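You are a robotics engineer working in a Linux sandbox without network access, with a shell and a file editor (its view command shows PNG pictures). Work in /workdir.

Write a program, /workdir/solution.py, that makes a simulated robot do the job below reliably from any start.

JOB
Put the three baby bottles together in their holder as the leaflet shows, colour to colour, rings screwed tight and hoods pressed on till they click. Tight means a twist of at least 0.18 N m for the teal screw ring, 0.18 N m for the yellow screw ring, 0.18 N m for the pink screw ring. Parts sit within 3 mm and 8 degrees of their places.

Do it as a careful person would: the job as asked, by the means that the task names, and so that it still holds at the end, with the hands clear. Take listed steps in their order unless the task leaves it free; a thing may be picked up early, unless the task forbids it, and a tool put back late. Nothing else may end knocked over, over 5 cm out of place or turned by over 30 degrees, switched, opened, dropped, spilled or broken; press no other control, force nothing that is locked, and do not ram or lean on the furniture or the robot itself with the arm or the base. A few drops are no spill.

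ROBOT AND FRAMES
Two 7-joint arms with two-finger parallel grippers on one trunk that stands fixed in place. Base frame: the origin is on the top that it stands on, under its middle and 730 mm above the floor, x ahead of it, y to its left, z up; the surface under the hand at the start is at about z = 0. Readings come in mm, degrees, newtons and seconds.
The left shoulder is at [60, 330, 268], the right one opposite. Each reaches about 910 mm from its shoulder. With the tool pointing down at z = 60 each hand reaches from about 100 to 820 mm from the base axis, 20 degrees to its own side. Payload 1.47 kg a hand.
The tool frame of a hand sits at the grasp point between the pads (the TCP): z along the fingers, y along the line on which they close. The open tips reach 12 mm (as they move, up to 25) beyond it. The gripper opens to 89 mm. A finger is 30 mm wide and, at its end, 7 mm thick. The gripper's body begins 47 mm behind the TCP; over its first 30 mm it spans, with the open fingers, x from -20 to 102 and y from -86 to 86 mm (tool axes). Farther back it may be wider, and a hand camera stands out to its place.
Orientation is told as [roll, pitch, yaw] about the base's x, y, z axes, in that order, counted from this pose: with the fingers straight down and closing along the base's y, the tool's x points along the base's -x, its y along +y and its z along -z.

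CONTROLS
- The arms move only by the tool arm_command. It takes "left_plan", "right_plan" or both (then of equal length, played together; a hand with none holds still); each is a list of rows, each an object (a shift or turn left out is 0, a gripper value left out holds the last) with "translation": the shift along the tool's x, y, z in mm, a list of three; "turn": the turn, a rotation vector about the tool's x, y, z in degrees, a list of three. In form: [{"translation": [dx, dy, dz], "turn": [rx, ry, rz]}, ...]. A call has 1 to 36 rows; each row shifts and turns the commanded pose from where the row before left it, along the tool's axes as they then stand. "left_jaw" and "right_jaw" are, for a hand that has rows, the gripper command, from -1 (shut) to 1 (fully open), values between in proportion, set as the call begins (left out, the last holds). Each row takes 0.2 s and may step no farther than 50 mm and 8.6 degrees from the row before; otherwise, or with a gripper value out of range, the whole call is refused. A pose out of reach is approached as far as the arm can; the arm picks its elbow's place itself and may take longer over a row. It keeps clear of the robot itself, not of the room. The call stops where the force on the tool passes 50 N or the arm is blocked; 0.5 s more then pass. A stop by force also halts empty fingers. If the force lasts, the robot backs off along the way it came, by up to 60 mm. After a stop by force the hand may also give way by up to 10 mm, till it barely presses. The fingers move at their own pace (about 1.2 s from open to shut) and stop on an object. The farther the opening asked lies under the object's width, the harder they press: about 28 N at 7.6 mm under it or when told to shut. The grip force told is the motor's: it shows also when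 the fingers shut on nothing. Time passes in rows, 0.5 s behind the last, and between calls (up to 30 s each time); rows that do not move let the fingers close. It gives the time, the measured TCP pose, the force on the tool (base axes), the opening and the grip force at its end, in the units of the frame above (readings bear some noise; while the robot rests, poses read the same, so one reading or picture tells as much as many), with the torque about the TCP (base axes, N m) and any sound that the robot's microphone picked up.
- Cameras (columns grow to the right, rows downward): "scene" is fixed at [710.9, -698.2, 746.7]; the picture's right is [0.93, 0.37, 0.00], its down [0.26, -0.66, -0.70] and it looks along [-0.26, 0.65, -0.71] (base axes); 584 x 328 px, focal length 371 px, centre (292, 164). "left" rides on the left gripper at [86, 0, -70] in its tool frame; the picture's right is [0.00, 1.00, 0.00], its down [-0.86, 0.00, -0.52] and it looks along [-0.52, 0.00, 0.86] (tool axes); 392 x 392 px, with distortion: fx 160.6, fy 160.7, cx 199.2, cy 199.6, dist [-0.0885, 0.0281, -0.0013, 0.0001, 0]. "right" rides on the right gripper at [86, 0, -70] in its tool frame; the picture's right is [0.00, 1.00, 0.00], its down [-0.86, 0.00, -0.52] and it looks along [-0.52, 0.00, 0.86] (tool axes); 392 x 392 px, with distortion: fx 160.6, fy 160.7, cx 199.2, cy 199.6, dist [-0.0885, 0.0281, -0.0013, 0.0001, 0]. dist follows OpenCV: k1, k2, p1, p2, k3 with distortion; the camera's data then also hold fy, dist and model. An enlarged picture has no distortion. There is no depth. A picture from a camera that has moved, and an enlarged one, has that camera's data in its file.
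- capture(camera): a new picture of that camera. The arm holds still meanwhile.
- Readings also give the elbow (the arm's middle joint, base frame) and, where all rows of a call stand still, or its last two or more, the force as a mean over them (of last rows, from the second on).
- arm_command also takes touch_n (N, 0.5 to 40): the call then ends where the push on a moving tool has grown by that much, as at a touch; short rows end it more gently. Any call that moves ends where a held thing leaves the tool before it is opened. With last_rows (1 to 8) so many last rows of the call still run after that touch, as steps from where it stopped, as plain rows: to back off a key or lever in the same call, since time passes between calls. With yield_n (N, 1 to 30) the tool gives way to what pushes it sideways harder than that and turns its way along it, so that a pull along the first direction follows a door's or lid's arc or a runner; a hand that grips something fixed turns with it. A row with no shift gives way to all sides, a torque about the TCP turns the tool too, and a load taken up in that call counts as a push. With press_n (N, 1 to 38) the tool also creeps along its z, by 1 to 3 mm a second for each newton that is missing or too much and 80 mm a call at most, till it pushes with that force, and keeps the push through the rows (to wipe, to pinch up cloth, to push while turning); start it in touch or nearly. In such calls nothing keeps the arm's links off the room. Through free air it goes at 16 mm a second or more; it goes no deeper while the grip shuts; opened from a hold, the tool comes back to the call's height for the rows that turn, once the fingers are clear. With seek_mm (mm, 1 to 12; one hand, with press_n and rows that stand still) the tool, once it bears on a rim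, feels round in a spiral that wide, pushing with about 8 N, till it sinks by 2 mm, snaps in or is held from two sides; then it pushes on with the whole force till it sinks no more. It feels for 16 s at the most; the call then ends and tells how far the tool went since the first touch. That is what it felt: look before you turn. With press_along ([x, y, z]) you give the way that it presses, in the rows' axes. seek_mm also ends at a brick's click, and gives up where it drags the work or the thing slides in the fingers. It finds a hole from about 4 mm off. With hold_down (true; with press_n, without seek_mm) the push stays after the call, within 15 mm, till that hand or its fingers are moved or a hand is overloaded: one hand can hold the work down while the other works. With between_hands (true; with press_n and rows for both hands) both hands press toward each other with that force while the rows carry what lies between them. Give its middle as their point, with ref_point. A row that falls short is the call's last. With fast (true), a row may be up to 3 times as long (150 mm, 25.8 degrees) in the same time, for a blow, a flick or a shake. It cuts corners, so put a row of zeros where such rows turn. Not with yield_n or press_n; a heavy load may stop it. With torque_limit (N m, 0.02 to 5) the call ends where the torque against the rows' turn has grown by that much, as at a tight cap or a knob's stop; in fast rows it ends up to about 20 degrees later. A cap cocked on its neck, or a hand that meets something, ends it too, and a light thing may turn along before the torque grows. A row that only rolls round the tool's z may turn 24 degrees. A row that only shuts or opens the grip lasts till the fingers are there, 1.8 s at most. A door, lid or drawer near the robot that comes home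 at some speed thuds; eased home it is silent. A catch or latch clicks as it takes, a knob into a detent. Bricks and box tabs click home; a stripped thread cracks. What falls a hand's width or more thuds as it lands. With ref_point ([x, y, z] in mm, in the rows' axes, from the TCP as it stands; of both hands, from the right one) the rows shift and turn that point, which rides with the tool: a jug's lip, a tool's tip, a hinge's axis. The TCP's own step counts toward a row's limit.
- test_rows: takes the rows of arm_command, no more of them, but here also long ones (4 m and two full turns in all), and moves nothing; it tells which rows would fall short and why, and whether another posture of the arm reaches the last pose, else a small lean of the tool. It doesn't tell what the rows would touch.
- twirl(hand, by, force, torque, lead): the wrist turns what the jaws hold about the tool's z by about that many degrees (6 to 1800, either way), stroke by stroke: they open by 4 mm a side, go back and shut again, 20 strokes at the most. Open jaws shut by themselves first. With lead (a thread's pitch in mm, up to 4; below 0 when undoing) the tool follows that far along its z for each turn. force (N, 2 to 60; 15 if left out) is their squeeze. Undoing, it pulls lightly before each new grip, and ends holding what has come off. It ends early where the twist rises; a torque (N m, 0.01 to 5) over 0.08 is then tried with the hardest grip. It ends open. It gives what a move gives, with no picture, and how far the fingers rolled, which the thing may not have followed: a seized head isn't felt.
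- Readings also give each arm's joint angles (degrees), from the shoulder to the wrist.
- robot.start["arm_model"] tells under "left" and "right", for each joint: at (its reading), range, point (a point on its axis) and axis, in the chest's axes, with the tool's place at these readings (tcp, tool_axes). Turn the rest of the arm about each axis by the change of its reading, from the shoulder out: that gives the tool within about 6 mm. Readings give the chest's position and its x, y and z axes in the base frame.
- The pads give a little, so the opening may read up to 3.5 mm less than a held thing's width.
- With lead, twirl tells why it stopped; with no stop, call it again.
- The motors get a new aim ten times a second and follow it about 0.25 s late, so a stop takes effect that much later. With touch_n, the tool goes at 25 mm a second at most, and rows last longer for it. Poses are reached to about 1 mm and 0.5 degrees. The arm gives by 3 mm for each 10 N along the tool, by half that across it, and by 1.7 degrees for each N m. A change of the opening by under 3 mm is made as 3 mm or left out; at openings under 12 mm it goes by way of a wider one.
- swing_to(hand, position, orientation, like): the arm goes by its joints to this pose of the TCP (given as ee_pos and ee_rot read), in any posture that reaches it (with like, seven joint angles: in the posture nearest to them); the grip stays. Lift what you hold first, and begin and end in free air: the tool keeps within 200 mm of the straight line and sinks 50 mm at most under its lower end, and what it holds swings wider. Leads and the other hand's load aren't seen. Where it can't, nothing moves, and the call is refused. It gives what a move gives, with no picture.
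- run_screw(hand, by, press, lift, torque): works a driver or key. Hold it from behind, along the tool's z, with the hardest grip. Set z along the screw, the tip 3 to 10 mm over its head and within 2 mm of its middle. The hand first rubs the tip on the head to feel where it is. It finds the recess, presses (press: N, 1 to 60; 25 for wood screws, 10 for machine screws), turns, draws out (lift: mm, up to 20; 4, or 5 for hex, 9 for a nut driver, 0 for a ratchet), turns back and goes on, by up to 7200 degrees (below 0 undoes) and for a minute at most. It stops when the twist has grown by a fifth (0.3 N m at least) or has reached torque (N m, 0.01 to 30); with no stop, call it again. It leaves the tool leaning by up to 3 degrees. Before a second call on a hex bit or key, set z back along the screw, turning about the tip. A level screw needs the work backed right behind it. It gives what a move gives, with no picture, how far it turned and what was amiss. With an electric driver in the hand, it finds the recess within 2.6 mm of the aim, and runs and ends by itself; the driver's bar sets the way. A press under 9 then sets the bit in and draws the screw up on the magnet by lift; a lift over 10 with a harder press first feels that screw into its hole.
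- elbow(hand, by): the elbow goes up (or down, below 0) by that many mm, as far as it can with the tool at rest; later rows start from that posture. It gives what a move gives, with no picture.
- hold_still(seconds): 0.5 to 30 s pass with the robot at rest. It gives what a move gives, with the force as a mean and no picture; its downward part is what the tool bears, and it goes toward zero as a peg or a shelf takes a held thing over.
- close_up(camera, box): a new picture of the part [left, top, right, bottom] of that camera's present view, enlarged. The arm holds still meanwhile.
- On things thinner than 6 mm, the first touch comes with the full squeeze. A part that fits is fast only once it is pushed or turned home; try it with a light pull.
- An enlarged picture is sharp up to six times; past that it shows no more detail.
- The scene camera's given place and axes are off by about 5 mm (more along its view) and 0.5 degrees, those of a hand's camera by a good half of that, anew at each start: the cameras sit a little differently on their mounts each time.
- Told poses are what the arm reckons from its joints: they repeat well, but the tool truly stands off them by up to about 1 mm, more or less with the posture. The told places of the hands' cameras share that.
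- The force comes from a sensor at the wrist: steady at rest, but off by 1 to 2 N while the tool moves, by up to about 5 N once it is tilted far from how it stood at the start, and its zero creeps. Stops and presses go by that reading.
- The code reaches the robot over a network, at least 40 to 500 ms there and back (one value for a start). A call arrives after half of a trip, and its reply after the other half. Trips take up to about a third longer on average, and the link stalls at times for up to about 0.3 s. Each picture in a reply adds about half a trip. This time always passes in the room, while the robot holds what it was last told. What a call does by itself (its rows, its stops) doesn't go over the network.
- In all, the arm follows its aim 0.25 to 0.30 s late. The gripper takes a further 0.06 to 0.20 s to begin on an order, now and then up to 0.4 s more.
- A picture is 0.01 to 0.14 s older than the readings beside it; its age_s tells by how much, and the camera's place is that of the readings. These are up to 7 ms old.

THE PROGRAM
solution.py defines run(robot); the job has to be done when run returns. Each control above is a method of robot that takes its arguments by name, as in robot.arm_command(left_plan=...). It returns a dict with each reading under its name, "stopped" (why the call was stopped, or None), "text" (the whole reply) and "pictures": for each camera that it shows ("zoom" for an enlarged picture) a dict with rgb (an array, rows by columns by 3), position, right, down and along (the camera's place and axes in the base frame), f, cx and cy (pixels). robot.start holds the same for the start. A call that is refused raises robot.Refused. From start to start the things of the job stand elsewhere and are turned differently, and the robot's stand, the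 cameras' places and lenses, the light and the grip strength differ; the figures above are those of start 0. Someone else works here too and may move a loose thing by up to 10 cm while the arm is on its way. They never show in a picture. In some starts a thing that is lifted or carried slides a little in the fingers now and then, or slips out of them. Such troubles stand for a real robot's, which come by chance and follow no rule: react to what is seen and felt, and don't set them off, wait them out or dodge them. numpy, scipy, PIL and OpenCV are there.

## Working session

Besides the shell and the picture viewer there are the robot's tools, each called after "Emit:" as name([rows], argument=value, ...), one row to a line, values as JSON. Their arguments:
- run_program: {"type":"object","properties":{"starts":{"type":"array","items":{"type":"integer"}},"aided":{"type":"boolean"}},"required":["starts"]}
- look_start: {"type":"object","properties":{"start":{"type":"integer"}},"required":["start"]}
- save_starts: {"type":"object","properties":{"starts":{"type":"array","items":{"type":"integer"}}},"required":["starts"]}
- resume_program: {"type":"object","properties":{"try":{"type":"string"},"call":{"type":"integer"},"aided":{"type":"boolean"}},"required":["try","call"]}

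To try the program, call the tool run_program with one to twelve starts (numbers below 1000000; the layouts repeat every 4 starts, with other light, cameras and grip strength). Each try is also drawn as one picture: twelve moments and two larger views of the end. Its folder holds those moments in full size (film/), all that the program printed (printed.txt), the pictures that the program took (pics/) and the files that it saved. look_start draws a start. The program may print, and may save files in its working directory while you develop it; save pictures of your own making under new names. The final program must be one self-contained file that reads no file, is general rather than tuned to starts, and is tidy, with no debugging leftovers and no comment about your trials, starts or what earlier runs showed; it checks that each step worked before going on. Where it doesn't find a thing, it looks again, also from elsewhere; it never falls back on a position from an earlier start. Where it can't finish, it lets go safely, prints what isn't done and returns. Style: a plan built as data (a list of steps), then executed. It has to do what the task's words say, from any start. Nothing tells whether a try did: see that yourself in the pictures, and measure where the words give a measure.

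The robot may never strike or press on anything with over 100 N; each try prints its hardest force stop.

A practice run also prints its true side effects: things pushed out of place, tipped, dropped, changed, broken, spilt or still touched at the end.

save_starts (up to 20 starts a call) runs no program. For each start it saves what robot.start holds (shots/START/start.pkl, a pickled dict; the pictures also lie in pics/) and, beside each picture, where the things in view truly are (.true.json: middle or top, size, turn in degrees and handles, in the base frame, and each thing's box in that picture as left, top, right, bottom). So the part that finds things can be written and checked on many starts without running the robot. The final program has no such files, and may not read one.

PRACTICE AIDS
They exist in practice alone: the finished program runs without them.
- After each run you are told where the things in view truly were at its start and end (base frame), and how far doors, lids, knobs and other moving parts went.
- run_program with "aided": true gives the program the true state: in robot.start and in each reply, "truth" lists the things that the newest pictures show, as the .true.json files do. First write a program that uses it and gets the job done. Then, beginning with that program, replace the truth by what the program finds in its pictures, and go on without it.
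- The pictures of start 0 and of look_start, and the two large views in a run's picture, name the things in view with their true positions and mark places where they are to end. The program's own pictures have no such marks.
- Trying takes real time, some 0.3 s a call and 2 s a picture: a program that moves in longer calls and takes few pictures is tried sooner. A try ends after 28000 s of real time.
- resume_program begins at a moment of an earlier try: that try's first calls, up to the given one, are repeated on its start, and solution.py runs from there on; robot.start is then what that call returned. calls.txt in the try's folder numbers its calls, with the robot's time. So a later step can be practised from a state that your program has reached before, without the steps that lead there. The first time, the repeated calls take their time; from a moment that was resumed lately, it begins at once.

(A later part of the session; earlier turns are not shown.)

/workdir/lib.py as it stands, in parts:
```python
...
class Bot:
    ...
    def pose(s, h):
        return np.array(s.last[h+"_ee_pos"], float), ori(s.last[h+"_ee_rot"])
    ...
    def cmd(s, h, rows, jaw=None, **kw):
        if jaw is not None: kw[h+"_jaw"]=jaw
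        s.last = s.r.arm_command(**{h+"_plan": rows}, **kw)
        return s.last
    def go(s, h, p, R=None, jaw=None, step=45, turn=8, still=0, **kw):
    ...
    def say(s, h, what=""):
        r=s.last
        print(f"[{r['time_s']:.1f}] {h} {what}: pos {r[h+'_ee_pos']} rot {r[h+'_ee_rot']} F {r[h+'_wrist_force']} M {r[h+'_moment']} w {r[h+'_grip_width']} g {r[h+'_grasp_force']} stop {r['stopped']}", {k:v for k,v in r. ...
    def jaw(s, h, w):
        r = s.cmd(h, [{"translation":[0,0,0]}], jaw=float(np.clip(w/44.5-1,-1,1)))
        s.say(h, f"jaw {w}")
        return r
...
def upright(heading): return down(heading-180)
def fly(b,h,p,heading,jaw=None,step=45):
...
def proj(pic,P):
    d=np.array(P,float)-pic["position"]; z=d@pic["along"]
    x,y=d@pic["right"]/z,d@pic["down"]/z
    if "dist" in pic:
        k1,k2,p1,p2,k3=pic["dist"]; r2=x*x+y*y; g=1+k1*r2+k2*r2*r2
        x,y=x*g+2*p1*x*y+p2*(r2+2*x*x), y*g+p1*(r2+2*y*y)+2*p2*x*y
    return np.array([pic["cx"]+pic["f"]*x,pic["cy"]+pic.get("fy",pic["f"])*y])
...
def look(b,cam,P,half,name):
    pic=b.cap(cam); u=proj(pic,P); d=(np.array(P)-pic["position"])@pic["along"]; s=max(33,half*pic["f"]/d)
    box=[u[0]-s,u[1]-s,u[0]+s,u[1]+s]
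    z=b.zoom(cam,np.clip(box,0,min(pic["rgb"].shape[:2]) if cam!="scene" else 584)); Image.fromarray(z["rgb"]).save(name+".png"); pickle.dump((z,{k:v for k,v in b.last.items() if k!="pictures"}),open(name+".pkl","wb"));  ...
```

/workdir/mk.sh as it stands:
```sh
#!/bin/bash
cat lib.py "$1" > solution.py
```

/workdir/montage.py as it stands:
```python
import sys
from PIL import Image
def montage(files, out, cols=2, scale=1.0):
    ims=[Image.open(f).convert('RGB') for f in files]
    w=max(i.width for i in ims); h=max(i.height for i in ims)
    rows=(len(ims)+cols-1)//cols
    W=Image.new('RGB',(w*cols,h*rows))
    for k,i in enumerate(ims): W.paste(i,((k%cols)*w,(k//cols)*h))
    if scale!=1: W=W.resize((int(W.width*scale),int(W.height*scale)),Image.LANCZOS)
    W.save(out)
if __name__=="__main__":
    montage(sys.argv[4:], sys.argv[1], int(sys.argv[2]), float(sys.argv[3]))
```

```bash
cd /workdir; cat runs/005_start1/printed.txt | cut -c1-230 | head -70; cd runs/005_start1; python3 ../../montage.py ../../pics/m.png 5 1 {bottle,vent,nipple,ring,hood}_own.png {bottle,vent,nipple,ring,hood}_side.png {bottle,vent,nipple,ring,hood}_side2.png {bottle,vent,nipple,ring,hood}_under.png
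```

```text
[5.2] right fly [ 480. -250.  300.] 0: pos [480.1, -250.5, 298.8] rot [-0.2, 0.0, -180.0] F [-0.2, 0.1, 0.0] M [-0.02, -0.04, 0.01] w 88.9 g 0.1 stop None {}
[8.5] left fly [520. 280. 330.] 90: pos [520.1, 279.7, 329.4] rot [0.0, 0.0, -90.2] F [0.3, 0.0, -0.3] M [-0.02, 0.03, 0.01] w 88.9 g 0.0 stop None {}
[11.1] left go [520 150 290]: pos [520.5, 150.0, 290.3] rot [-0.3, -60.0, -89.6] F [0.3, -0.4, -0.4] M [-0.09, 0.01, -0.04] w 88.9 g 0.2 stop None {}
[13.5] right fly [ 379. -283.  220.] 0: pos [378.7, -282.3, 220.9] rot [0.1, 0.0, 180.0] F [0.1, -0.4, 0.3] M [0.06, 0.02, 0.0] w 69.9 g 0.0 stop None {}
[15.4] right fly [ 379. -283.   85.] 0: pos [379.4, -283.7, 84.4] rot [0.1, 0.0, 180.0] F [0.3, 0.0, 0.0] M [0.01, 0.03, 0.0] w 69.9 g 0.1 stop None {}
[17.8] right jaw 45: pos [379.4, -283.7, 84.7] rot [0.1, 0.0, 180.0] F [0.3, 0.1, 0.1] M [0.0, 0.03, 0.01] w 52.1 g 26.9 stop None {}
[19.6] right fly [ 379. -283.  220.] 0: pos [378.4, -283.0, 219.8] rot [0.1, 0.0, 180.0] F [-0.1, -0.1, -0.1] M [0.01, -0.03, 0.01] w 52.1 g 27.6 stop None {}
[22.8] right fly [520. -40. 270.] 0: pos [520.9, -41.5, 270.4] rot [-0.1, 0.1, 179.8] F [-0.2, -0.2, -0.3] M [0.03, -0.02, 0.0] w 52.1 g 27.1 stop None {}
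[27.5] right fly [520. -40. 270.] -90: pos [519.6, -40.1, 270.2] rot [-0.1, 0.0, 90.2] F [0.2, 0.1, 0.1] M [-0.02, 0.02, 0.01] w 52.1 g 26.9 stop None {}
[32.1] right fly [520. -40. 390.] -90: pos [520.1, -39.7, 390.2] rot [0.0, 0.1, 89.8] F [0.3, -0.1, 0.2] M [0.02, 0.03, 0.0] w 52.1 g 27.8 stop None {}
[37.1] right fly [ 379. -283.  220.] 0: pos [379.0, -282.4, 219.8] rot [-0.1, -0.2, -179.9] F [0.2, -0.2, -0.7] M [0.03, 0.02, 0.01] w 52.1 g 27.3 stop None {}
[39.5] right fly [ 379. -283.   95.] 0: pos [379.6, -282.9, 95.0] rot [0.1, 0.0, 180.0] F [-0.2, -0.1, -0.2] M [0.02, -0.04, 0.01] w 52.1 g 26.4 stop None {}
[41.2] right go [ 379 -283   84]: pos [378.8, -282.4, 84.7] rot [0.1, 0.0, 180.0] F [0.6, 0.4, 2.3] M [0.01, 0.02, 0.0] w 52.1 g 26.9 stop None {}
[42.8] right jaw 70: pos [378.7, -282.3, 83.6] rot [0.1, 0.0, 180.0] F [-0.1, 0.0, 0.0] M [0.0, -0.02, 0.0] w 69.9 g 0.1 stop None {}
[44.6] right fly [ 379. -283.  220.] 0: pos [378.6, -284.0, 220.3] rot [0.0, 0.2, 179.9] F [0.0, -0.2, 0.7] M [0.04, -0.01, 0.02] w 69.9 g 0.1 stop None {}
[47.0] right fly [ 489. -282.  220.] 0: pos [488.4, -282.3, 219.2] rot [0.1, 0.0, 180.0] F [0.0, -0.1, 0.3] M [0.03, -0.02, 0.01] w 55.9 g 0.0 stop None {}
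[49.4] right fly [ 489. -282.   88.] 0: pos [489.0, -280.7, 88.8] rot [-0.4, -0.1, 180.0] F [-0.1, -0.1, 0.0] M [0.02, -0.03, 0.01] w 55.9 g 0.0 stop None {}
[51.5] right jaw 37: pos [489.1, -280.8, 88.9] rot [-0.4, -0.1, 180.0] F [-0.2, -0.2, 0.3] M [0.04, -0.02, 0.01] w 39.9 g 8.4 stop None {}
[53.1] right fly [ 489. -282.  220.] 0: pos [489.4, -281.4, 219.3] rot [0.3, -0.1, 180.0] F [-0.3, 0.0, 0.3] M [-0.01, -0.06, 0.0] w 39.9 g 7.8 stop None {}
[56.1] right fly [520. -40. 290.] 0: pos [520.1, -40.9, 290.5] rot [0.0, 0.2, 180.0] F [-0.1, 0.3, -0.2] M [-0.04, -0.01, 0.0] w 39.9 g 7.6 stop None {}
[61.6] right fly [520. -40. 290.] -90: pos [519.2, -39.5, 290.9] rot [0.4, -0.2, 90.4] F [-0.2, -0.2, 0.2] M [0.03, -0.05, 0.0] w 39.9 g 7.8 stop None {}
[66.2] right fly [520. -40. 410.] -90: pos [519.2, -39.7, 409.8] rot [-0.3, 0.1, 89.8] F [0.1, -0.1, 0.5] M [0.01, 0.0, 0.01] w 39.9 g 7.8 stop None {}
[71.0] right fly [ 489. -282.  220.] 0: pos [488.5, -281.9, 219.6] rot [-0.1, -0.3, -179.8] F [-0.1, -0.1, 0.2] M [0.0, -0.01, 0.01] w 39.9 g 7.2 stop None {}
[73.2] right fly [ 489. -282.   98.] 0: pos [493.0, -282.0, 103.5] rot [-0.3, 0.7, 180.0] F [-0.2, 0.3, 10.4] M [0.02, -0.01, 0.0] w 39.5 g 8.9 stop None {}
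[75.1] right go [ 489 -282   87]: pos [491.1, -282.4, 98.3] rot [0.1, 0.4, 179.9] F [-0.6, 0.2, 0.1] M [-0.03, -0.1, 0.01] w 39.1 g 7.5 stop stopped in row 5 (right hand): the force on the tool changed by as much as was asked; the
[76.7] right jaw 56: pos [489.8, -282.1, 98.8] rot [0.0, 0.5, 179.9] F [-0.1, 0.0, 0.0] M [0.0, -0.03, 0.01] w 56.2 g 0.1 stop None {}
[78.3] right fly [ 489. -282.  220.] 0: pos [489.9, -281.5, 219.9] rot [0.0, -0.2, 179.9] F [-0.3, 0.1, 0.0] M [-0.01, -0.04, 0.01] w 56.2 g 0.0 stop None {}
[80.9] left go [520 320 330]: pos [520.1, 320.3, 330.6] rot [0.0, 0.1, -90.2] F [0.0, 0.2, 0.4] M [-0.03, 0.0, 0.0] w 88.9 g 0.1 stop None {}
[84.1] right fly [ 520. -240.  330.] -90: pos [519.5, -240.6, 329.9] rot [-0.1, 0.1, 89.9] F [0.0, -0.4, -0.1] M [0.05, -0.01, 0.01] w 56.2 g 0.1 stop None {}
[86.7] right go [ 520 -110  290]: pos [519.7, -110.3, 290.3] rot [0.1, -60.3, 90.2] F [-0.2, 0.0, 0.4] M [-0.06, -0.04, -0.01] w 56.2 g 0.0 stop None {}
[89.9] left fly [353. 317. 220.] 0: pos [352.7, 316.0, 220.4] rot [0.0, 0.3, -179.8] F [-0.1, 0.1, 0.0] M [-0.02, -0.03, 0.01] w 55.9 g 0.1 stop None {}
[91.9] left fly [353. 317.  35.] 0: pos [352.6, 317.1, 34.0] rot [0.1, -0.4, 179.9] F [0.5, 0.1, 0.0] M [-0.02, 0.07, 0.0] w 55.9 g 0.0 stop None {}
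[93.7] left jaw 37: pos [353.2, 316.9, 36.1] rot [0.0, -0.2, 179.9] F [-1.0, -0.1, 4.6] M [-0.02, 0.03, 0.0] w 37.6 g 1.3 stop None {}
[95.7] left fly [353. 317. 220.] 0: pos [352.7, 317.2, 218.4] rot [0.0, -0.1, 179.9] F [0.3, 0.3, 0.1] M [-0.05, 0.04, 0.0] w 36.9 g 0.0 stop None {}
[98.2] left fly [520.  80. 260.] 0: pos [521.0, 80.2, 260.0] rot [-0.1, 0.0, -179.7] F [-0.2, 0.3, -0.4] M [-0.03, -0.01, 0.01] w 36.9 g 0.1 stop None {}
[102.8] left fly [520.  80. 260.] 90: pos [520.1, 80.4, 260.4] rot [-0.1, -0.1, -89.9] F [0.3, 0.1, 0.2] M [-0.01, 0.04, 0.0] w 36.9 g 0.0 stop None {}
[107.2] left fly [520.  80. 380.] 90: pos [519.8, 80.7, 379.6] rot [-0.1, -0.1, -90.0] F [0.5, 0.4, -0.4] M [-0.06, 0.06, 0.0] w 36.9 g 0.1 stop None {}
[111.9] left fly [353. 317. 220.] 0: pos [354.1, 317.2, 220.3] rot [0.1, 0.3, 179.9] F [0.2, 0.1, 0.1] M [-0.02, 0.01, 0.01] w 36.9 g 0.0 stop None {}
[113.7] left fly [353. 317.  45.] 0: pos [351.7, 317.0, 44.9] rot [-0.1, -0.5, 180.0] F [0.1, 0.2, -0.5] M [-0.04, 0.03, 0.01] w 36.9 g 0.1 stop None {}
[115.8] left go [353 317  34]: pos [353.8, 317.3, 36.3] rot [0.0, -0.3, 180.0] F [0.6, 0.2, 0.3] M [-0.01, 0.08, 0.0] w 36.9 g 0.0 stop stopped in row 4 (left hand): the force on the tool changed by as much as was asked; the comma
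[117.3] left jaw 56: pos [353.8, 317.3, 36.3] rot [-0.1, -0.3, 180.0] F [0.6, 0.1, 0.1] M [-0.02, 0.07, -0.01] w 55.9 g 0.0 stop None {}
[119.3] left fly [353. 317. 220.] 0: pos [351.9, 317.2, 220.2] rot [0.0, 0.4, 180.0] F [0.6, 0.2, 0.2] M [-0.02, 0.08, -0.01] w 55.9 g 0.1 stop None {}
[120.9] left fly [438. 317. 220.] 0: pos [438.2, 316.3, 219.7] rot [-0.1, -0.4, 180.0] F [0.1, 0.3, 0.0] M [-0.05, 0.0, -0.01] w 68.0 g 0.0 stop None {}
[122.8] left fly [438. 317.  40.] 0: pos [439.1, 316.7, 39.8] rot [0.0, 0.1, -180.0] F [0.2, 0.4, -0.1] M [-0.07, 0.01, 0.01] w 68.0 g 0.0 stop None {}
[125.1] left jaw 44: pos [438.8, 316.9, 39.5] rot [0.1, 0.1, -180.0] F [0.0, 0.0, 0.2] M [-0.03, 0.0, 0.0] w 52.8 g 27.4 stop None {}
[127.1] left fly [438. 317. 220.] 0: pos [436.9, 316.5, 219.8] rot [0.1, 0.1, -180.0] F [0.4, 0.2, 0.2] M [-0.03, 0.03, 0.0] w 52.8 g 27.9 stop None {}
[129.3] left fly [520.  80. 270.] 0: pos [519.9, 79.9, 270.2] rot [-0.2, -0.1, 179.7] F [-0.1, 0.0, -0.1] M [-0.02, -0.02, 0.01] w 52.8 g 27.5 stop None {}
[134.2] left fly [520.  80. 270.] 90: pos [520.1, 80.3, 269.3] rot [0.0, -0.1, -89.9] F [0.3, 0.2, 0.2] M [-0.04, 0.04, 0.0] w 52.8 g 27.8 stop None {}
[138.6] left fly [520.  80. 390.] 90: pos [519.5, 79.8, 390.6] rot [-0.1, -0.1, -90.0] F [0.3, 0.4, 0.0] M [-0.05, 0.04, -0.01] w 52.8 g 27.5 stop None {}
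[143.3] left fly [438. 317. 220.] 0: pos [438.1, 317.0, 220.4] rot [0.0, 0.2, -179.6] F [0.4, 0.2, -0.3] M [-0.04, 0.05, 0.01] w 52.8 g 28.0 stop None {}
[145.3] left fly [438. 317.  50.] 0: pos [437.7, 317.9, 49.2] rot [0.0, 0.2, 179.9] F [0.3, 0.2, 0.3] M [-0.03, 0.04, -0.01] w 52.8 g 27.7 stop None {}
[147.0] left go [438 317  39]: pos [438.7, 316.4, 39.7] rot [0.0, 0.2, 180.0] F [0.2, 0.4, 0.1] M [-0.06, 0.0, 0.01] w 52.8 g 27.3 stop None {}
[148.6] left jaw 68: pos [438.5, 316.5, 39.6] rot [0.0, 0.2, 180.0] F [0.2, 0.5, 0.2] M [-0.08, 0.02, 0.01] w 67.6 g 0.2 stop None {}
[150.8] left fly [438. 317. 220.] 0: pos [438.1, 316.7, 219.7] rot [0.0, 0.0, 180.0] F [0.2, 0.4, -0.1] M [-0.07, 0.02, -0.01] w 67.6 g 0.0 stop None {}
[152.3] left fly [528. 318. 220.] 0: pos [528.2, 317.9, 219.2] rot [0.0, -0.2, 179.9] F [0.2, 0.3, -0.1] M [-0.05, 0.02, 0.01] w 67.6 g 0.1 stop None {}
[154.1] left fly [528. 318.  55.] 0: pos [528.8, 318.4, 56.5] rot [0.0, -0.1, 180.0] F [0.7, 0.2, 0.0] M [-0.03, 0.07, 0.0] w 67.6 g 0.1 stop None {}
[156.3] left jaw 47: pos [528.1, 318.5, 57.0] rot [0.0, -0.1, 180.0] F [0.0, 0.5, 2.5] M [-0.09, 0.08, 0.0] w 50.5 g 12.1 stop None {}
[158.0] left fly [528. 318. 220.] 0: pos [526.9, 317.5, 219.0] rot [0.0, -0.2, 179.9] F [0.4, 0.0, 0.0] M [0.0, 0.04, 0.0] w 50.5 g 11.8 stop None {}
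[160.2] left fly [520.  80. 270.] 0: pos [520.3, 78.7, 269.3] rot [-0.2, 0.2, 179.8] F [-0.1, 0.4, -0.1] M [-0.07, -0.03, 0.0] w 50.5 g 11.8 stop None {}
[165.0] left fly [520.  80. 270.] 90: pos [520.2, 80.9, 270.6] rot [0.1, -0.2, -89.9] F [0.4, 0.1, -0.1] M [-0.02, 0.05, 0.01] w 50.5 g 12.2 stop None {}
[169.5] left fly [520.  80. 390.] 90: pos [519.3, 80.3, 389.4] rot [-0.2, 0.2, -89.9] F [0.6, -0.1, 0.1] M [0.0, 0.09, 0.0] w 50.5 g 12.3 stop None {}
[172.5] left fly [528. 318. 220.] 0: pos [522.7, 147.9, 341.3] rot [0.0, -0.1, -115.7] F [0.3, 0.3, 0.0] M [-0.03, 0.04, 0.0] w 46.7 g 0.1 stop stopped in row 4 (left hand): the held thing left the tool; the commanded pose is now 
[175.9] left fly [528. 318.  65.] 0: pos [528.1, 316.6, 66.4] rot [0.0, 0.1, 179.7] F [0.3, 0.2, 0.0] M [-0.03, 0.03, 0.01] w 46.7 g 0.1 stop None {}
[178.0] left go [528 318  54]: pos [528.7, 318.6, 53.4] rot [0.1, 0.0, 179.8] F [0.3, 0.3, 0.0] M [-0.05, 0.03, 0.01] w 46.7 g 0.0 stop None {}
[180.4] left jaw 68: pos [528.0, 319.3, 53.3] rot [0.1, 0.0, 179.8] F [0.4, 0.0, -0.2] M [0.0, 0.04, 0.01] w 68.0 g 0.1 stop None {}
[182.3] left fly [528. 318. 220.] 0: pos [527.9, 317.6, 219.8] rot [-0.1, -0.1, -179.8] F [0.6, 0.3, -0.1] M [-0.05, 0.05, 0.0] w 68.0 g 0.0 stop None {}
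```

View /workdir/pics/m.png

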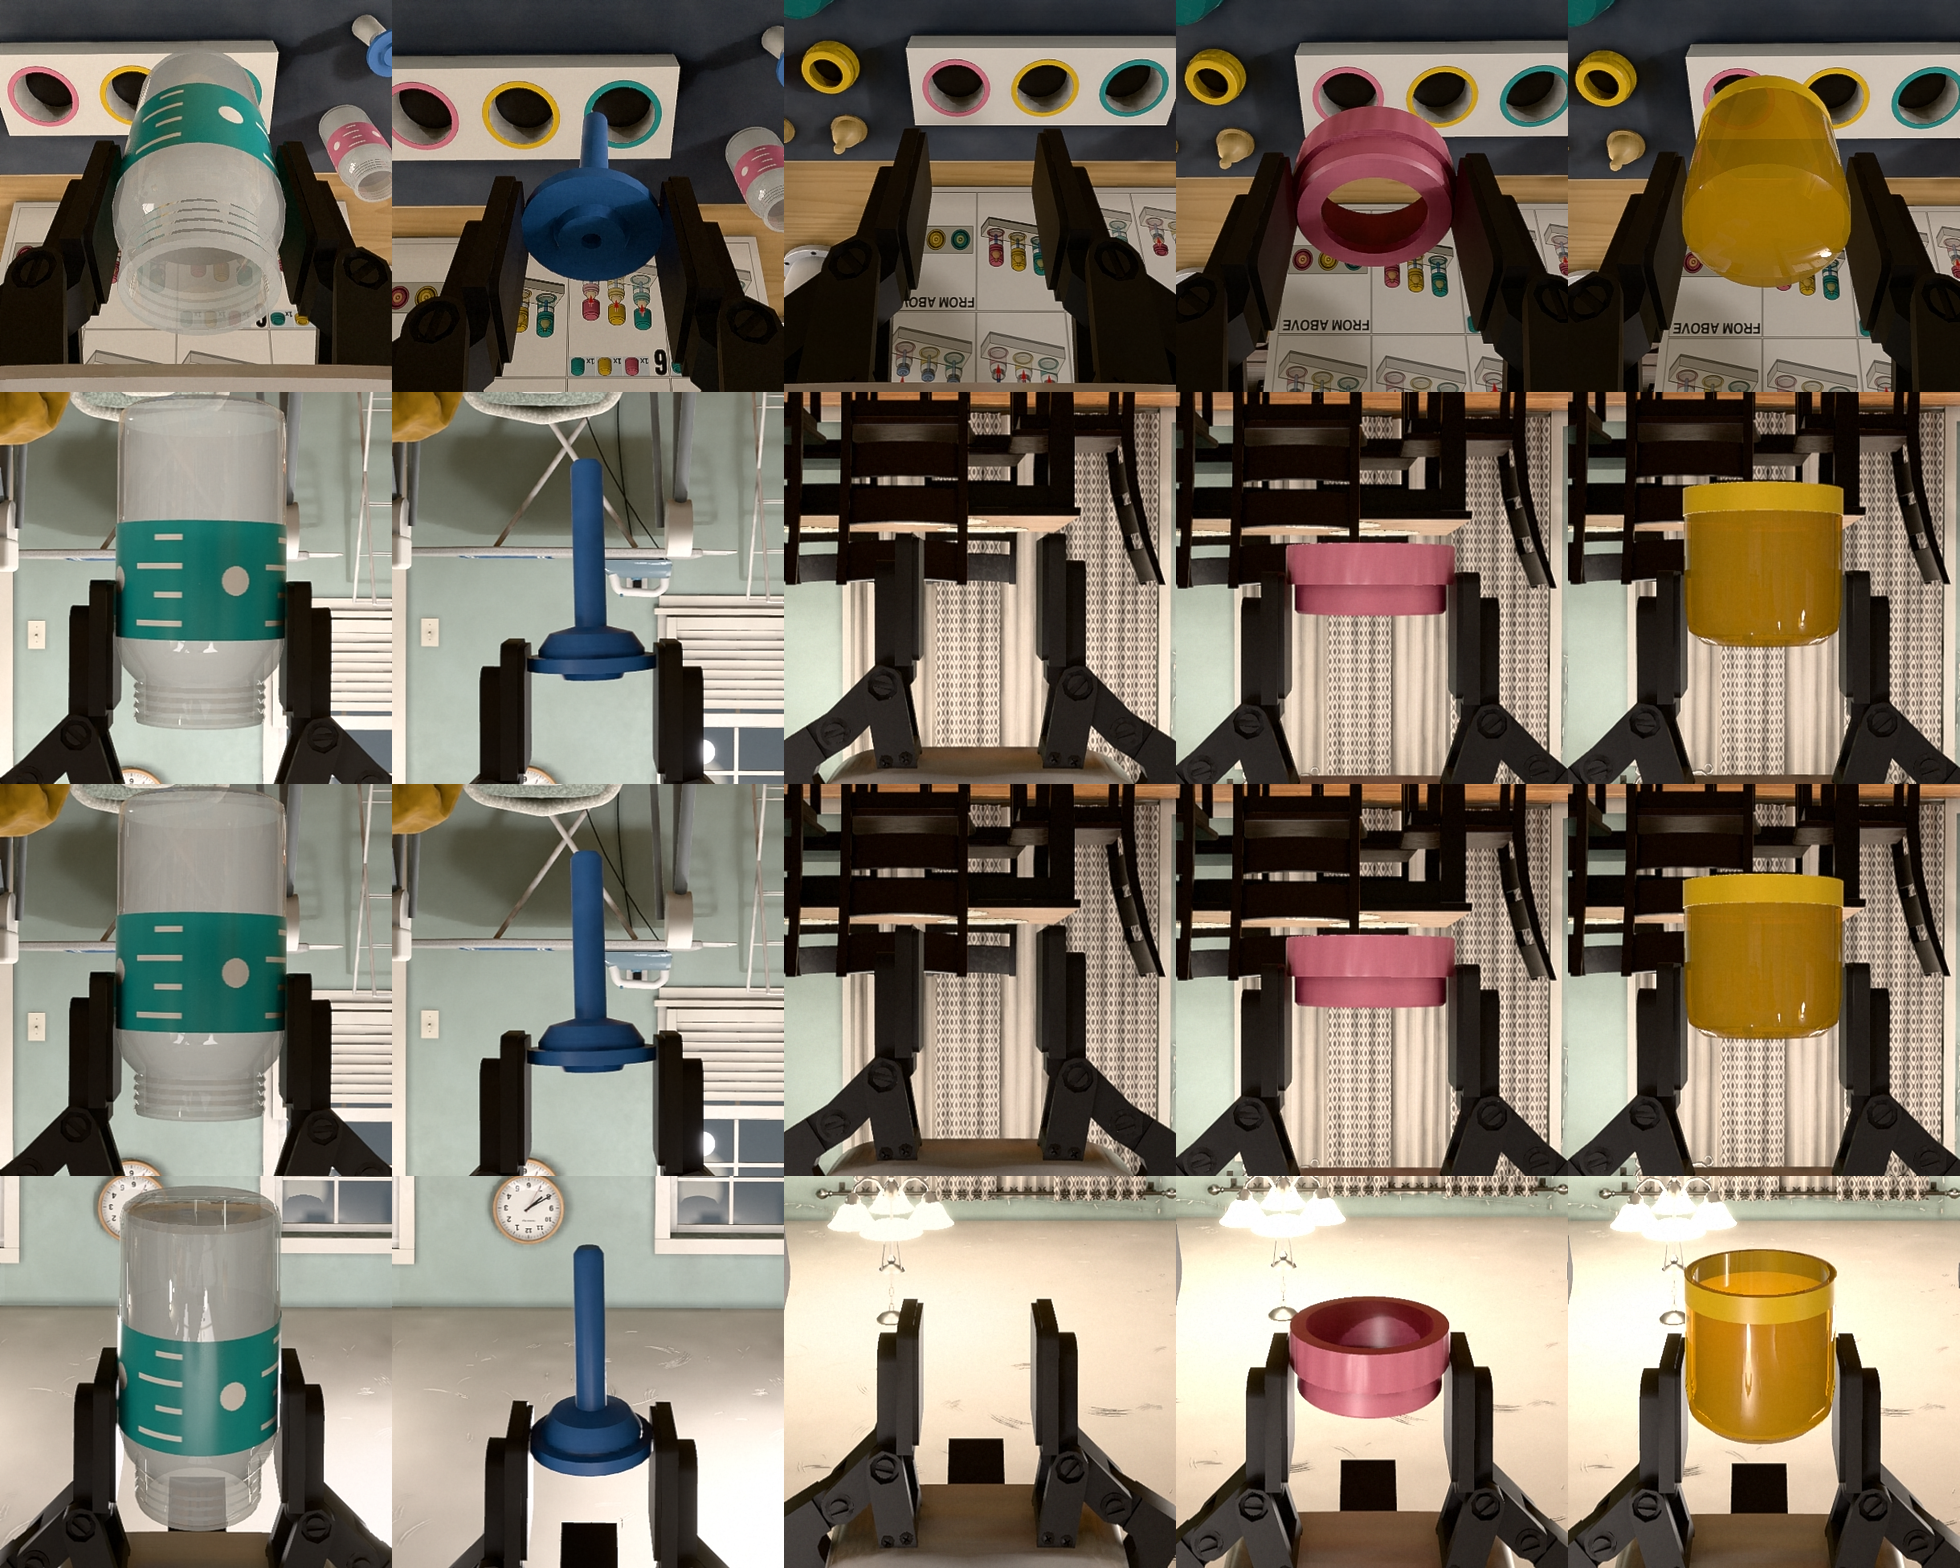

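```bash
cd /workdir; cat > rect.py <<'EOF'
import pickle, numpy as np, cv2, sys
from PIL import Image
def rect(pic, c, zr, half=45, s=8, grid=5):
    c=np.array(c,float); d=c[:2]-pic["position"][:2]; d/=np.linalg.norm(d); e=np.array([d[1],-d[0],0])
    us=np.arange(-half,half,1/s); zs=np.arange(zr[1],zr[0],-1/s)
    U,Z=np.meshgrid(us,zs); P=c+U[...,None]*e+Z[...,None]*np.array([0,0,1.])
    D=P-pic["position"]; z=D@pic["along"]
    mx=(pic["cx"]+pic["f"]*(D@pic["right"])/z-0.5).astype(np.float32); my=(pic["cy"]+pic["f"]*(D@pic["down"])/z-0.5).astype(np.float32)
    im=cv2.remap(pic["rgb"],mx,my,cv2.INTER_CUBIC)
    im=(255*(im/255.)**0.7).astype(np.uint8)
    o=im.copy()
    for u in range(-half,half,grid): cv2.line(o,(int((u+half)*s),0),(int((u+half)*s),o.shape[0]),(255,0,0) if u%10==0 else (0,0,255),1)
    for v in range(zr[0],zr[1],grid):
        y=int((zr[1]-v)*s); cv2.line(o,(0,y),(o.shape[1],y),(255,0,0) if v%10==0 else (0,0,255),1)
    im=cv2.addWeighted(im,.7,o,.3,0)
    for v in range(zr[0],zr[1],grid): cv2.putText(im,str(v),(0,int((zr[1]-v)*s)),0,.45,(255,255,0),1)
    for u in range(-half,half,10): cv2.putText(im,str(u),(int((u+half)*s),12),0,.45,(255,255,0),1)
    return im
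if __name__=="__main__":
    ims=[]
    for n,h in [("bottle","right"),("vent","right"),("ring","left"),("hood","left")]:
        pic,st=pickle.load(open(f"runs/005_start1/{n}_side.pkl","rb"))
        ims.append(rect(pic,st[h+"_ee_pos"],(-85,35),40,7))
    Image.fromarray(np.hstack(ims)).save("pics/m.png")
EOF
python3 rect.py
```

```text
(no output)
```

View /workdir/pics/m.png

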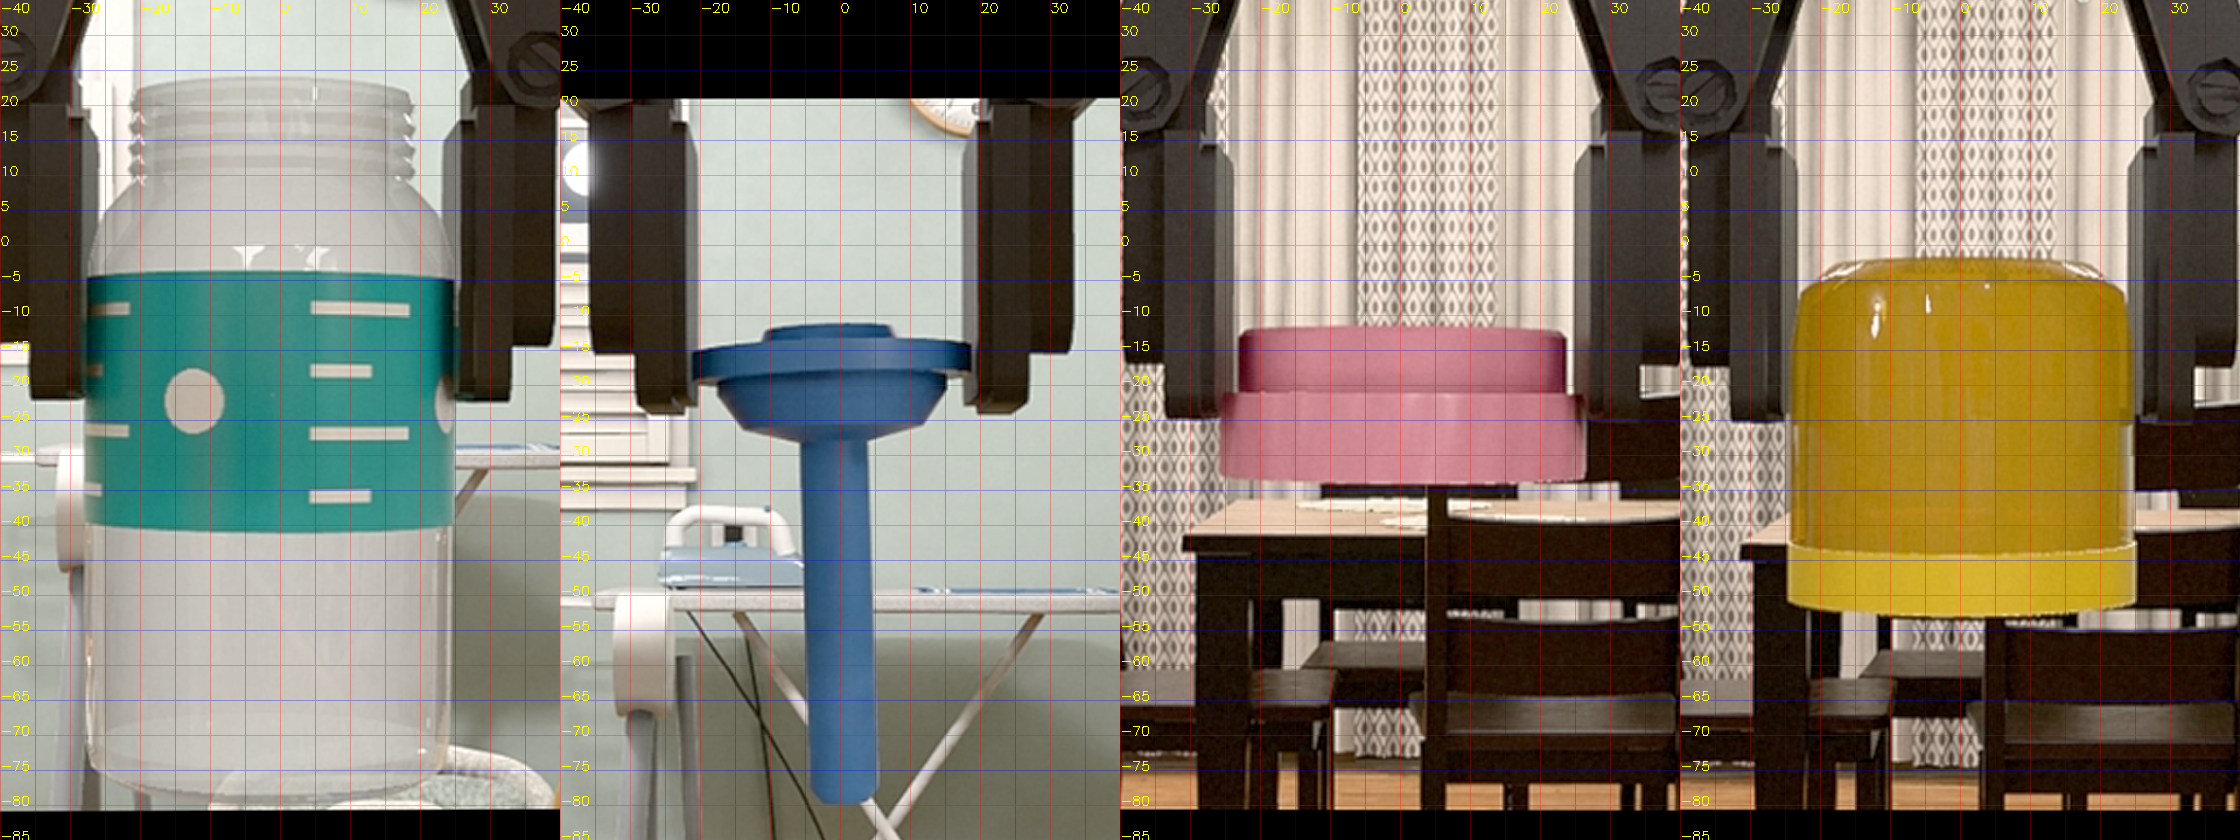

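```bash
cd /workdir; cat > e3.py <<'EOF'
def run(robot):
    b = Bot(robot)
    h="left"
    fly(b,h,[400,300,200],0)
    Z={"translation":[0,0,0]}
    for i in range(3):
        b.cmd(h,[Z]); b.say(h,"still")
    b.last=robot.hold_still(seconds=1); b.say(h,"hold")
    for d in ([0,0,50],[0,0,-50],[0,0,50],[0,0,-50],[40,0,0],[-40,0,0],[40,0,0],[-40,0,0],[0,40,0],[0,-40,0],[0.5,0,0],[0.5,0,0],[0.5,0,0],[-0.5,0,0],[-0.5,0,0],[0,0.3,0],[0,0.3,0],[0,-0.3,0],[0,0,0.5],[0,0,0.5],[0,0,2],[0,0,2],[0,0,5],[0,0,5],[0,0,10],[0,0,10]):
        b.cmd(h,[{"translation":d}]); b.say(h,str(d))
    b.cmd(h,[{"translation":[0,0,2]}]*10); b.say(h,"10x2")
    b.cmd(h,[{"translation":[0,0,-2]}]*10); b.say(h,"10x-2")
    b.cmd(h,[{"translation":[0,0,2]}]*10,touch_n=3); b.say(h,"10x2 touch")
    b.cmd(h,[{"translation":[0,0,-2]}]*10,touch_n=3); b.say(h,"10x-2 touch")
    fly(b,h,[354,317,200],0)
    # side view of the nipples, from the left end of the row
    fly(b,h,[352,470,200],90)
    R=upright(90)@Rot.from_euler("y",-35,degrees=True).as_matrix()
    b.go(h,[352,470,85],R)
    look(b,h,[352,402,28],30,"nip_side")
    b.go(h,[352,470,200],R)
    fly(b,h,[353,317,200],0)
    def viewer(h):
        sg=1 if h=="left" else -1
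        fly(b,h,[520,20+sg*260,330],90*sg)
        R=upright(90*sg)@Rot.from_euler("y",-60,degrees=True).as_matrix()
        b.go(h,[520,20+sg*130,290],R)
    viewer("right")
    fly(b,h,[353,317,200],0,jaw=30/44.5-1)
    fly(b,h,[353,317,58],0)
    b.jaw(h,7)
    look(b,h,[353,317,28],40,"nip_own0")
    fly(b,h,[353,317,200],0)
    fly(b,h,[520,80,280],90)
    look(b,h,b.pose(h)[0]-[0,0,30],40,"nip_own")
    look(b,"right",b.pose(h)[0]-[0,0,25],40,"nip_side2")
    fly(b,h,[520,20,380],90)
    look(b,"right",b.pose(h)[0]-[0,0,35],30,"nip_under")
EOF
./mk.sh e3.py
```

```text
(no output)
```

Emit:
run_program(starts=[1], aided=true)

```text
start 1: the program crashed; ended at 65 s after 42 calls; force stops 0; side effects: none; picture: runs/006_start1/film.png
truly, at the start (base frame, mm): bottle holder middle [431.0, 17.0, 26.0], turned 91.0 degrees; teal vented bottle middle [379.0, -283.0, 57.0], turned 91.0 degrees; vent tube middle [489.0, -197.0, 43.0], turned 91.0 degrees; bottle nipple middle [354.0, 232.0, 29.0], turned 91.0 degrees; yellow vented bottle middle [380.0, -368.0, 57.0], turned 91.0 degrees; vent tube middle [489.0, -282.0, 43.0], turned 91.0 degrees; bottle nipple middle [353.0, 317.0, 29.0], turned 91.0 degrees; pink vented bottle middle [379.0, -198.0, 57.0], turned 91.0 degrees; vent tube middle [490.0, -367.0, 43.0], turned 91.0 degrees; bottle nipple middle [352.0, 402.0, 29.0], turned 91.0 degrees; teal screw ring middle [437.0, 402.0, 20.0], turned 1.0 degrees; teal bottle hood middle [529.0, 233.0, 33.0], turned 1.0 degrees; yellow screw ring middle [439.0, 232.0, 20.0], turned 1.0 degrees; yellow bottle hood middle [528.0, 318.0, 33.0], turned 1.0 degrees; pink screw ring middle [438.0, 317.0, 20.0], turned 1.0 degrees; pink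 bottle hood middle [527.0, 403.0, 33.0], turned 1.0 degrees
truly, at the end (base frame, mm): bottle holder middle [431.0, 17.0, 26.0], turned 91.0 degrees; teal vented bottle middle [379.0, -283.0, 57.0], turned 91.0 degrees; vent tube middle [489.0, -197.0, 43.0], turned 91.0 degrees; bottle nipple middle [354.0, 232.0, 29.0], turned 91.0 degrees; yellow vented bottle middle [380.0, -368.0, 57.0], turned 91.0 degrees; vent tube middle [489.0, -282.0, 43.0], turned 91.0 degrees; bottle nipple middle [353.0, 317.0, 29.0], turned 91.0 degrees; pink vented bottle middle [379.0, -198.0, 57.0], turned 91.0 degrees; vent tube middle [490.0, -367.0, 43.0], turned 91.0 degrees; bottle nipple middle [352.0, 402.0, 29.0], turned 91.0 degrees; teal screw ring middle [437.0, 402.0, 20.0], turned 1.0 degrees; teal bottle hood middle [529.0, 233.0, 33.0], turned 1.0 degrees; yellow screw ring middle [439.0, 232.0, 20.0], turned 1.0 degrees; yellow bottle hood middle [528.0, 318.0, 33.0], turned 1.0 degrees; pink screw ring middle [438.0, 317.0, 20.0], turned 1.0 degrees; pink bottle hood middle [527.0, 403.0, 33.0], turned 1.0 degrees
0.0] w 88.9 g 0.2 stop None {}
[40.1] left [0, 0, 5]: pos [400.5, 299.4, 185.8] rot [0.1, -0.1, -179.8] F [0.2, -0.1, -0.3] M [0.02, 0.03, 0.0] w 88.9 g 0.0 stop None {}
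[41.3] left [0, 0, 10]: pos [400.1, 299.7, 176.0] rot [0.1, -0.1, -179.8] F [0.6, -0.1, -0.2] M [0.01, 0.07, 0.0] w 88.9 g 0.1 stop None {}
[42.5] left [0, 0, 10]: pos [400.0, 299.3, 165.8] rot [0.1, -0.1, -179.8] F [0.2, 0.2, -0.2] M [-0.03, 0.03, 0.0] w 88.9 g 0.0 stop None {}
[45.4] left 10x2: pos [400.8, 299.7, 146.1] rot [0.1, -0.1, -179.8] F [0.2, 0.1, -0.1] M [-0.01, 0.03, 0.0] w 88.9 g 0.0 stop None {}
[48.4] left 10x-2: pos [400.0, 299.6, 165.8] rot [0.1, -0.1, -179.8] F [0.1, 0.0, 0.0] M [0.0, 0.01, -0.01] w 88.9 g 0.0 stop None {}
[51.4] left 10x2 touch: pos [400.6, 299.6, 146.1] rot [0.1, -0.1, -179.8] F [0.4, -0.1, -0.1] M [0.02, 0.05, 0.0] w 88.9 g 0.0 stop None {}
[54.4] left 10x-2 touch: pos [400.5, 299.8, 165.9] rot [0.1, -0.1, -179.8] F [0.3, 0.0, -0.1] M [-0.02, 0.03, 0.0] w 88.9 g 0.0 stop None {}
[55.8] left fly [354. 317. 200.] 0: pos [353.5, 317.0, 199.7] rot [0.0, 0.3, 179.7] F [0.0, -0.1, 0.0] M [0.02, -0.01, 0.0] w 88.9 g 0.1 stop None {}
[59.2] left fly [352. 470. 200.] 90: pos [352.0, 470.5, 199.9] rot [-0.1, 0.0, -89.8] F [-0.1, 0.1, 0.1] M [-0.02, -0.02, 0.0] w 88.9 g 0.0 stop None {}
[61.2] left go [352 470  85]: pos [352.7, 470.0, 85.0] rot [0.2, -35.0, -90.2] F [0.4, -0.2, -0.2] M [-0.01, 0.04, -0.03] w 88.9 g 0.1 stop None {}
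[64.2] left go [352 470 200]: pos [351.4, 468.7, 200.3] rot [-0.3, -34.8, -89.7] F [0.1, -0.1, -0.2] M [-0.05, 0.01, -0.01] w 88.9 g 0.1 stop None {}
Traceback (most recent call last):
  File "solution.py", line 97, in run
    fly(b,h,[353,317,200],0)
    ~~~^^^^^^^^^^^^^^^^^^^^^
  File "solution.py", line 62, in fly
    for i in range(0,n,36): r=b.cmd(h,rows[i:i+36],jaw)
                              ~~~~~^^^^^^^^^^^^^^^^^^^^
  File "solution.py", line 23, in cmd
    s.last = s.r.arm_command(**{h+"_plan": rows}, **kw)
             ~~~~~~~~~~~~~~~^^^^^^^^^^^^^^^^^^^^^^^^^^^
Refused: row 1 steps farther than a row can; nothing moved
```

```bash
cd /workdir; cut -c1-130 runs/006_start1/printed.txt | head -36; python3 - <<'EOF'
from rect import *
pic,st=pickle.load(open(f"runs/006_start1/nip_side.pkl","rb"))
a=rect(pic,[352,402,9],(-25,55),30,9)
b=cv2.resize(pic["rgb"],(a.shape[0],a.shape[0]))
Image.fromarray(np.hstack([a,b])).save("pics/m.png")
print(pic["position"])
EOF
```

```text
[5.2] left fly [400. 300. 200.] 0: pos [400.2, 300.0, 200.5] rot [-0.2, 0.1, -179.9] F [0.1, -0.4, -0.2] M [0.05, 0.01, 0.0] w 88.
[6.4] left still: pos [400.2, 300.2, 200.5] rot [-0.2, 0.1, -179.7] F [0.1, -0.3, -0.2] M [0.05, 0.01, 0.0] w 88.9 g 0.0 stop None
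[7.5] left still: pos [400.1, 300.2, 200.5] rot [-0.2, 0.1, -179.7] F [0.1, -0.3, -0.2] M [0.05, 0.02, -0.01] w 88.9 g 0.0 stop No
[8.8] left still: pos [400.1, 300.2, 200.5] rot [-0.2, 0.1, -179.7] F [0.2, -0.4, -0.2] M [0.05, 0.03, -0.01] w 88.9 g 0.1 stop No
[10.7] left hold: pos [400.1, 300.2, 200.5] rot [-0.2, 0.1, -179.7] F [0.2, -0.2, -0.1] M [0.03, 0.02, 0.0] w 88.9 g 0.1 stop None
[12.0] left [0, 0, 50]: pos [399.3, 299.9, 151.1] rot [-0.2, 0.0, -179.7] F [0.3, 0.1, 0.1] M [-0.01, 0.03, -0.01] w 88.9 g 0.0 st
[13.3] left [0, 0, -50]: pos [400.0, 300.0, 201.5] rot [-0.2, 0.3, -179.8] F [0.1, -0.3, 0.3] M [0.03, 0.0, 0.01] w 88.9 g 0.0 sto
[14.5] left [0, 0, 50]: pos [399.9, 300.2, 150.9] rot [-0.2, 0.0, -179.7] F [0.1, -0.5, 0.0] M [0.07, -0.01, 0.0] w 88.9 g 0.0 sto
[15.7] left [0, 0, -50]: pos [399.5, 300.2, 201.0] rot [-0.2, 0.3, -179.8] F [0.2, 0.4, -0.2] M [-0.08, 0.04, -0.01] w 88.9 g 0.1 
[16.9] left [40, 0, 0]: pos [440.9, 300.3, 201.0] rot [-0.2, -0.1, -179.7] F [-0.1, -0.4, 0.2] M [0.05, -0.03, -0.01] w 88.9 g 0.0
[18.1] left [-40, 0, 0]: pos [399.9, 300.0, 201.2] rot [-0.1, 0.2, -179.8] F [-0.1, -0.3, 0.0] M [0.03, -0.01, -0.02] w 88.9 g 0.1
[19.3] left [40, 0, 0]: pos [440.0, 299.8, 200.7] rot [0.1, -0.2, -179.8] F [0.2, 0.0, -0.3] M [-0.01, 0.0, 0.0] w 88.9 g 0.0 stop
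[20.7] left [-40, 0, 0]: pos [399.8, 300.0, 200.4] rot [0.1, 0.0, -179.8] F [0.3, 0.2, -0.4] M [-0.03, 0.03, -0.01] w 88.9 g 0.0 s
[21.9] left [0, 40, 0]: pos [399.9, 259.8, 200.6] rot [0.0, -0.1, -179.8] F [0.0, 0.2, -0.1] M [-0.03, 0.0, 0.0] w 88.9 g 0.2 stop
[23.1] left [0, -40, 0]: pos [399.9, 300.2, 200.9] rot [0.2, 0.0, -179.8] F [0.3, -0.4, -0.1] M [0.05, 0.04, 0.0] w 88.9 g 0.0 sto
[24.3] left [0.5, 0, 0]: pos [399.5, 300.4, 200.7] rot [0.1, -0.1, -179.8] F [0.2, -0.2, 0.0] M [0.03, 0.02, 0.0] w 88.9 g 0.0 sto
[25.5] left [0.5, 0, 0]: pos [401.2, 300.1, 200.8] rot [0.1, -0.1, -179.8] F [0.0, -0.3, -0.2] M [0.03, -0.02, -0.01] w 88.9 g 0.1
[26.7] left [0.5, 0, 0]: pos [401.1, 300.1, 200.8] rot [0.1, -0.1, -179.8] F [-0.1, -0.3, -0.3] M [0.03, -0.02, -0.01] w 88.9 g 0.
[28.0] left [-0.5, 0, 0]: pos [401.1, 300.1, 200.8] rot [0.1, -0.1, -179.8] F [-0.1, -0.2, -0.2] M [0.03, -0.02, 0.0] w 88.9 g 0.1
[29.2] left [-0.5, 0, 0]: pos [401.2, 300.1, 200.8] rot [0.1, -0.1, -179.8] F [0.0, -0.3, -0.2] M [0.04, -0.02, -0.01] w 88.9 g 0.
[30.4] left [0, 0.3, 0]: pos [400.3, 299.4, 200.7] rot [0.1, -0.1, -179.8] F [0.0, -0.3, 0.1] M [0.03, -0.01, 0.0] w 88.9 g 0.0 st
[31.6] left [0, 0.3, 0]: pos [400.3, 299.4, 200.7] rot [0.1, -0.1, -179.8] F [0.0, -0.2, 0.0] M [0.02, -0.02, 0.0] w 88.9 g 0.0 st
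[32.8] left [0, -0.3, 0]: pos [400.3, 299.4, 200.7] rot [0.1, -0.1, -179.8] F [0.0, -0.1, -0.1] M [0.01, -0.01, 0.0] w 88.9 g 0.1 
[34.1] left [0, 0, 0.5]: pos [400.3, 299.4, 200.7] rot [0.1, -0.1, -179.8] F [0.0, -0.2, -0.1] M [0.02, -0.02, 0.0] w 88.9 g 0.1 s
[35.3] left [0, 0, 0.5]: pos [400.2, 299.5, 199.6] rot [0.1, -0.1, -179.8] F [0.3, -0.2, -0.3] M [0.02, 0.03, 0.0] w 88.9 g 0.1 st
[36.5] left [0, 0, 2]: pos [400.3, 299.5, 197.5] rot [0.1, -0.1, -179.8] F [0.1, -0.1, -0.3] M [0.0, 0.01, 0.01] w 88.9 g 0.0 stop
[37.6] left [0, 0, 2]: pos [400.1, 299.8, 195.5] rot [0.1, -0.1, -179.8] F [0.0, -0.1, 0.2] M [0.02, -0.01, 0.01] w 88.9 g 0.0 sto
[38.9] left [0, 0, 5]: pos [400.4, 299.9, 190.9] rot [0.1, -0.1, -179.8] F [-0.1, -0.1, 0.5] M [0.02, -0.04, 0.0] w 88.9 g 0.2 sto
[40.1] left [0, 0, 5]: pos [400.5, 299.4, 185.8] rot [0.1, -0.1, -179.8] F [0.2, -0.1, -0.3] M [0.02, 0.03, 0.0] w 88.9 g 0.0 stop
[41.3] left [0, 0, 10]: pos [400.1, 299.7, 176.0] rot [0.1, -0.1, -179.8] F [0.6, -0.1, -0.2] M [0.01, 0.07, 0.0] w 88.9 g 0.1 sto
[42.5] left [0, 0, 10]: pos [400.0, 299.3, 165.8] rot [0.1, -0.1, -179.8] F [0.2, 0.2, -0.2] M [-0.03, 0.03, 0.0] w 88.9 g 0.0 sto
[45.4] left 10x2: pos [400.8, 299.7, 146.1] rot [0.1, -0.1, -179.8] F [0.2, 0.1, -0.1] M [-0.01, 0.03, 0.0] w 88.9 g 0.0 stop None
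[48.4] left 10x-2: pos [400.0, 299.6, 165.8] rot [0.1, -0.1, -179.8] F [0.1, 0.0, 0.0] M [0.0, 0.01, -0.01] w 88.9 g 0.0 stop None
[51.4] left 10x2 touch: pos [400.6, 299.6, 146.1] rot [0.1, -0.1, -179.8] F [0.4, -0.1, -0.1] M [0.02, 0.05, 0.0] w 88.9 g 0.0 sto
[54.4] left 10x-2 touch: pos [400.5, 299.8, 165.9] rot [0.1, -0.1, -179.8] F [0.3, 0.0, -0.1] M [-0.02, 0.03, 0.0] w 88.9 g 0.0 st
[55.8] left fly [354. 317. 200.] 0: pos [353.5, 317.0, 199.7] rot [0.0, 0.3, 179.7] F [0.0, -0.1, 0.0] M [0.02, -0.01, 0.0] w 88.9
[353.4 580.   92.7]
```

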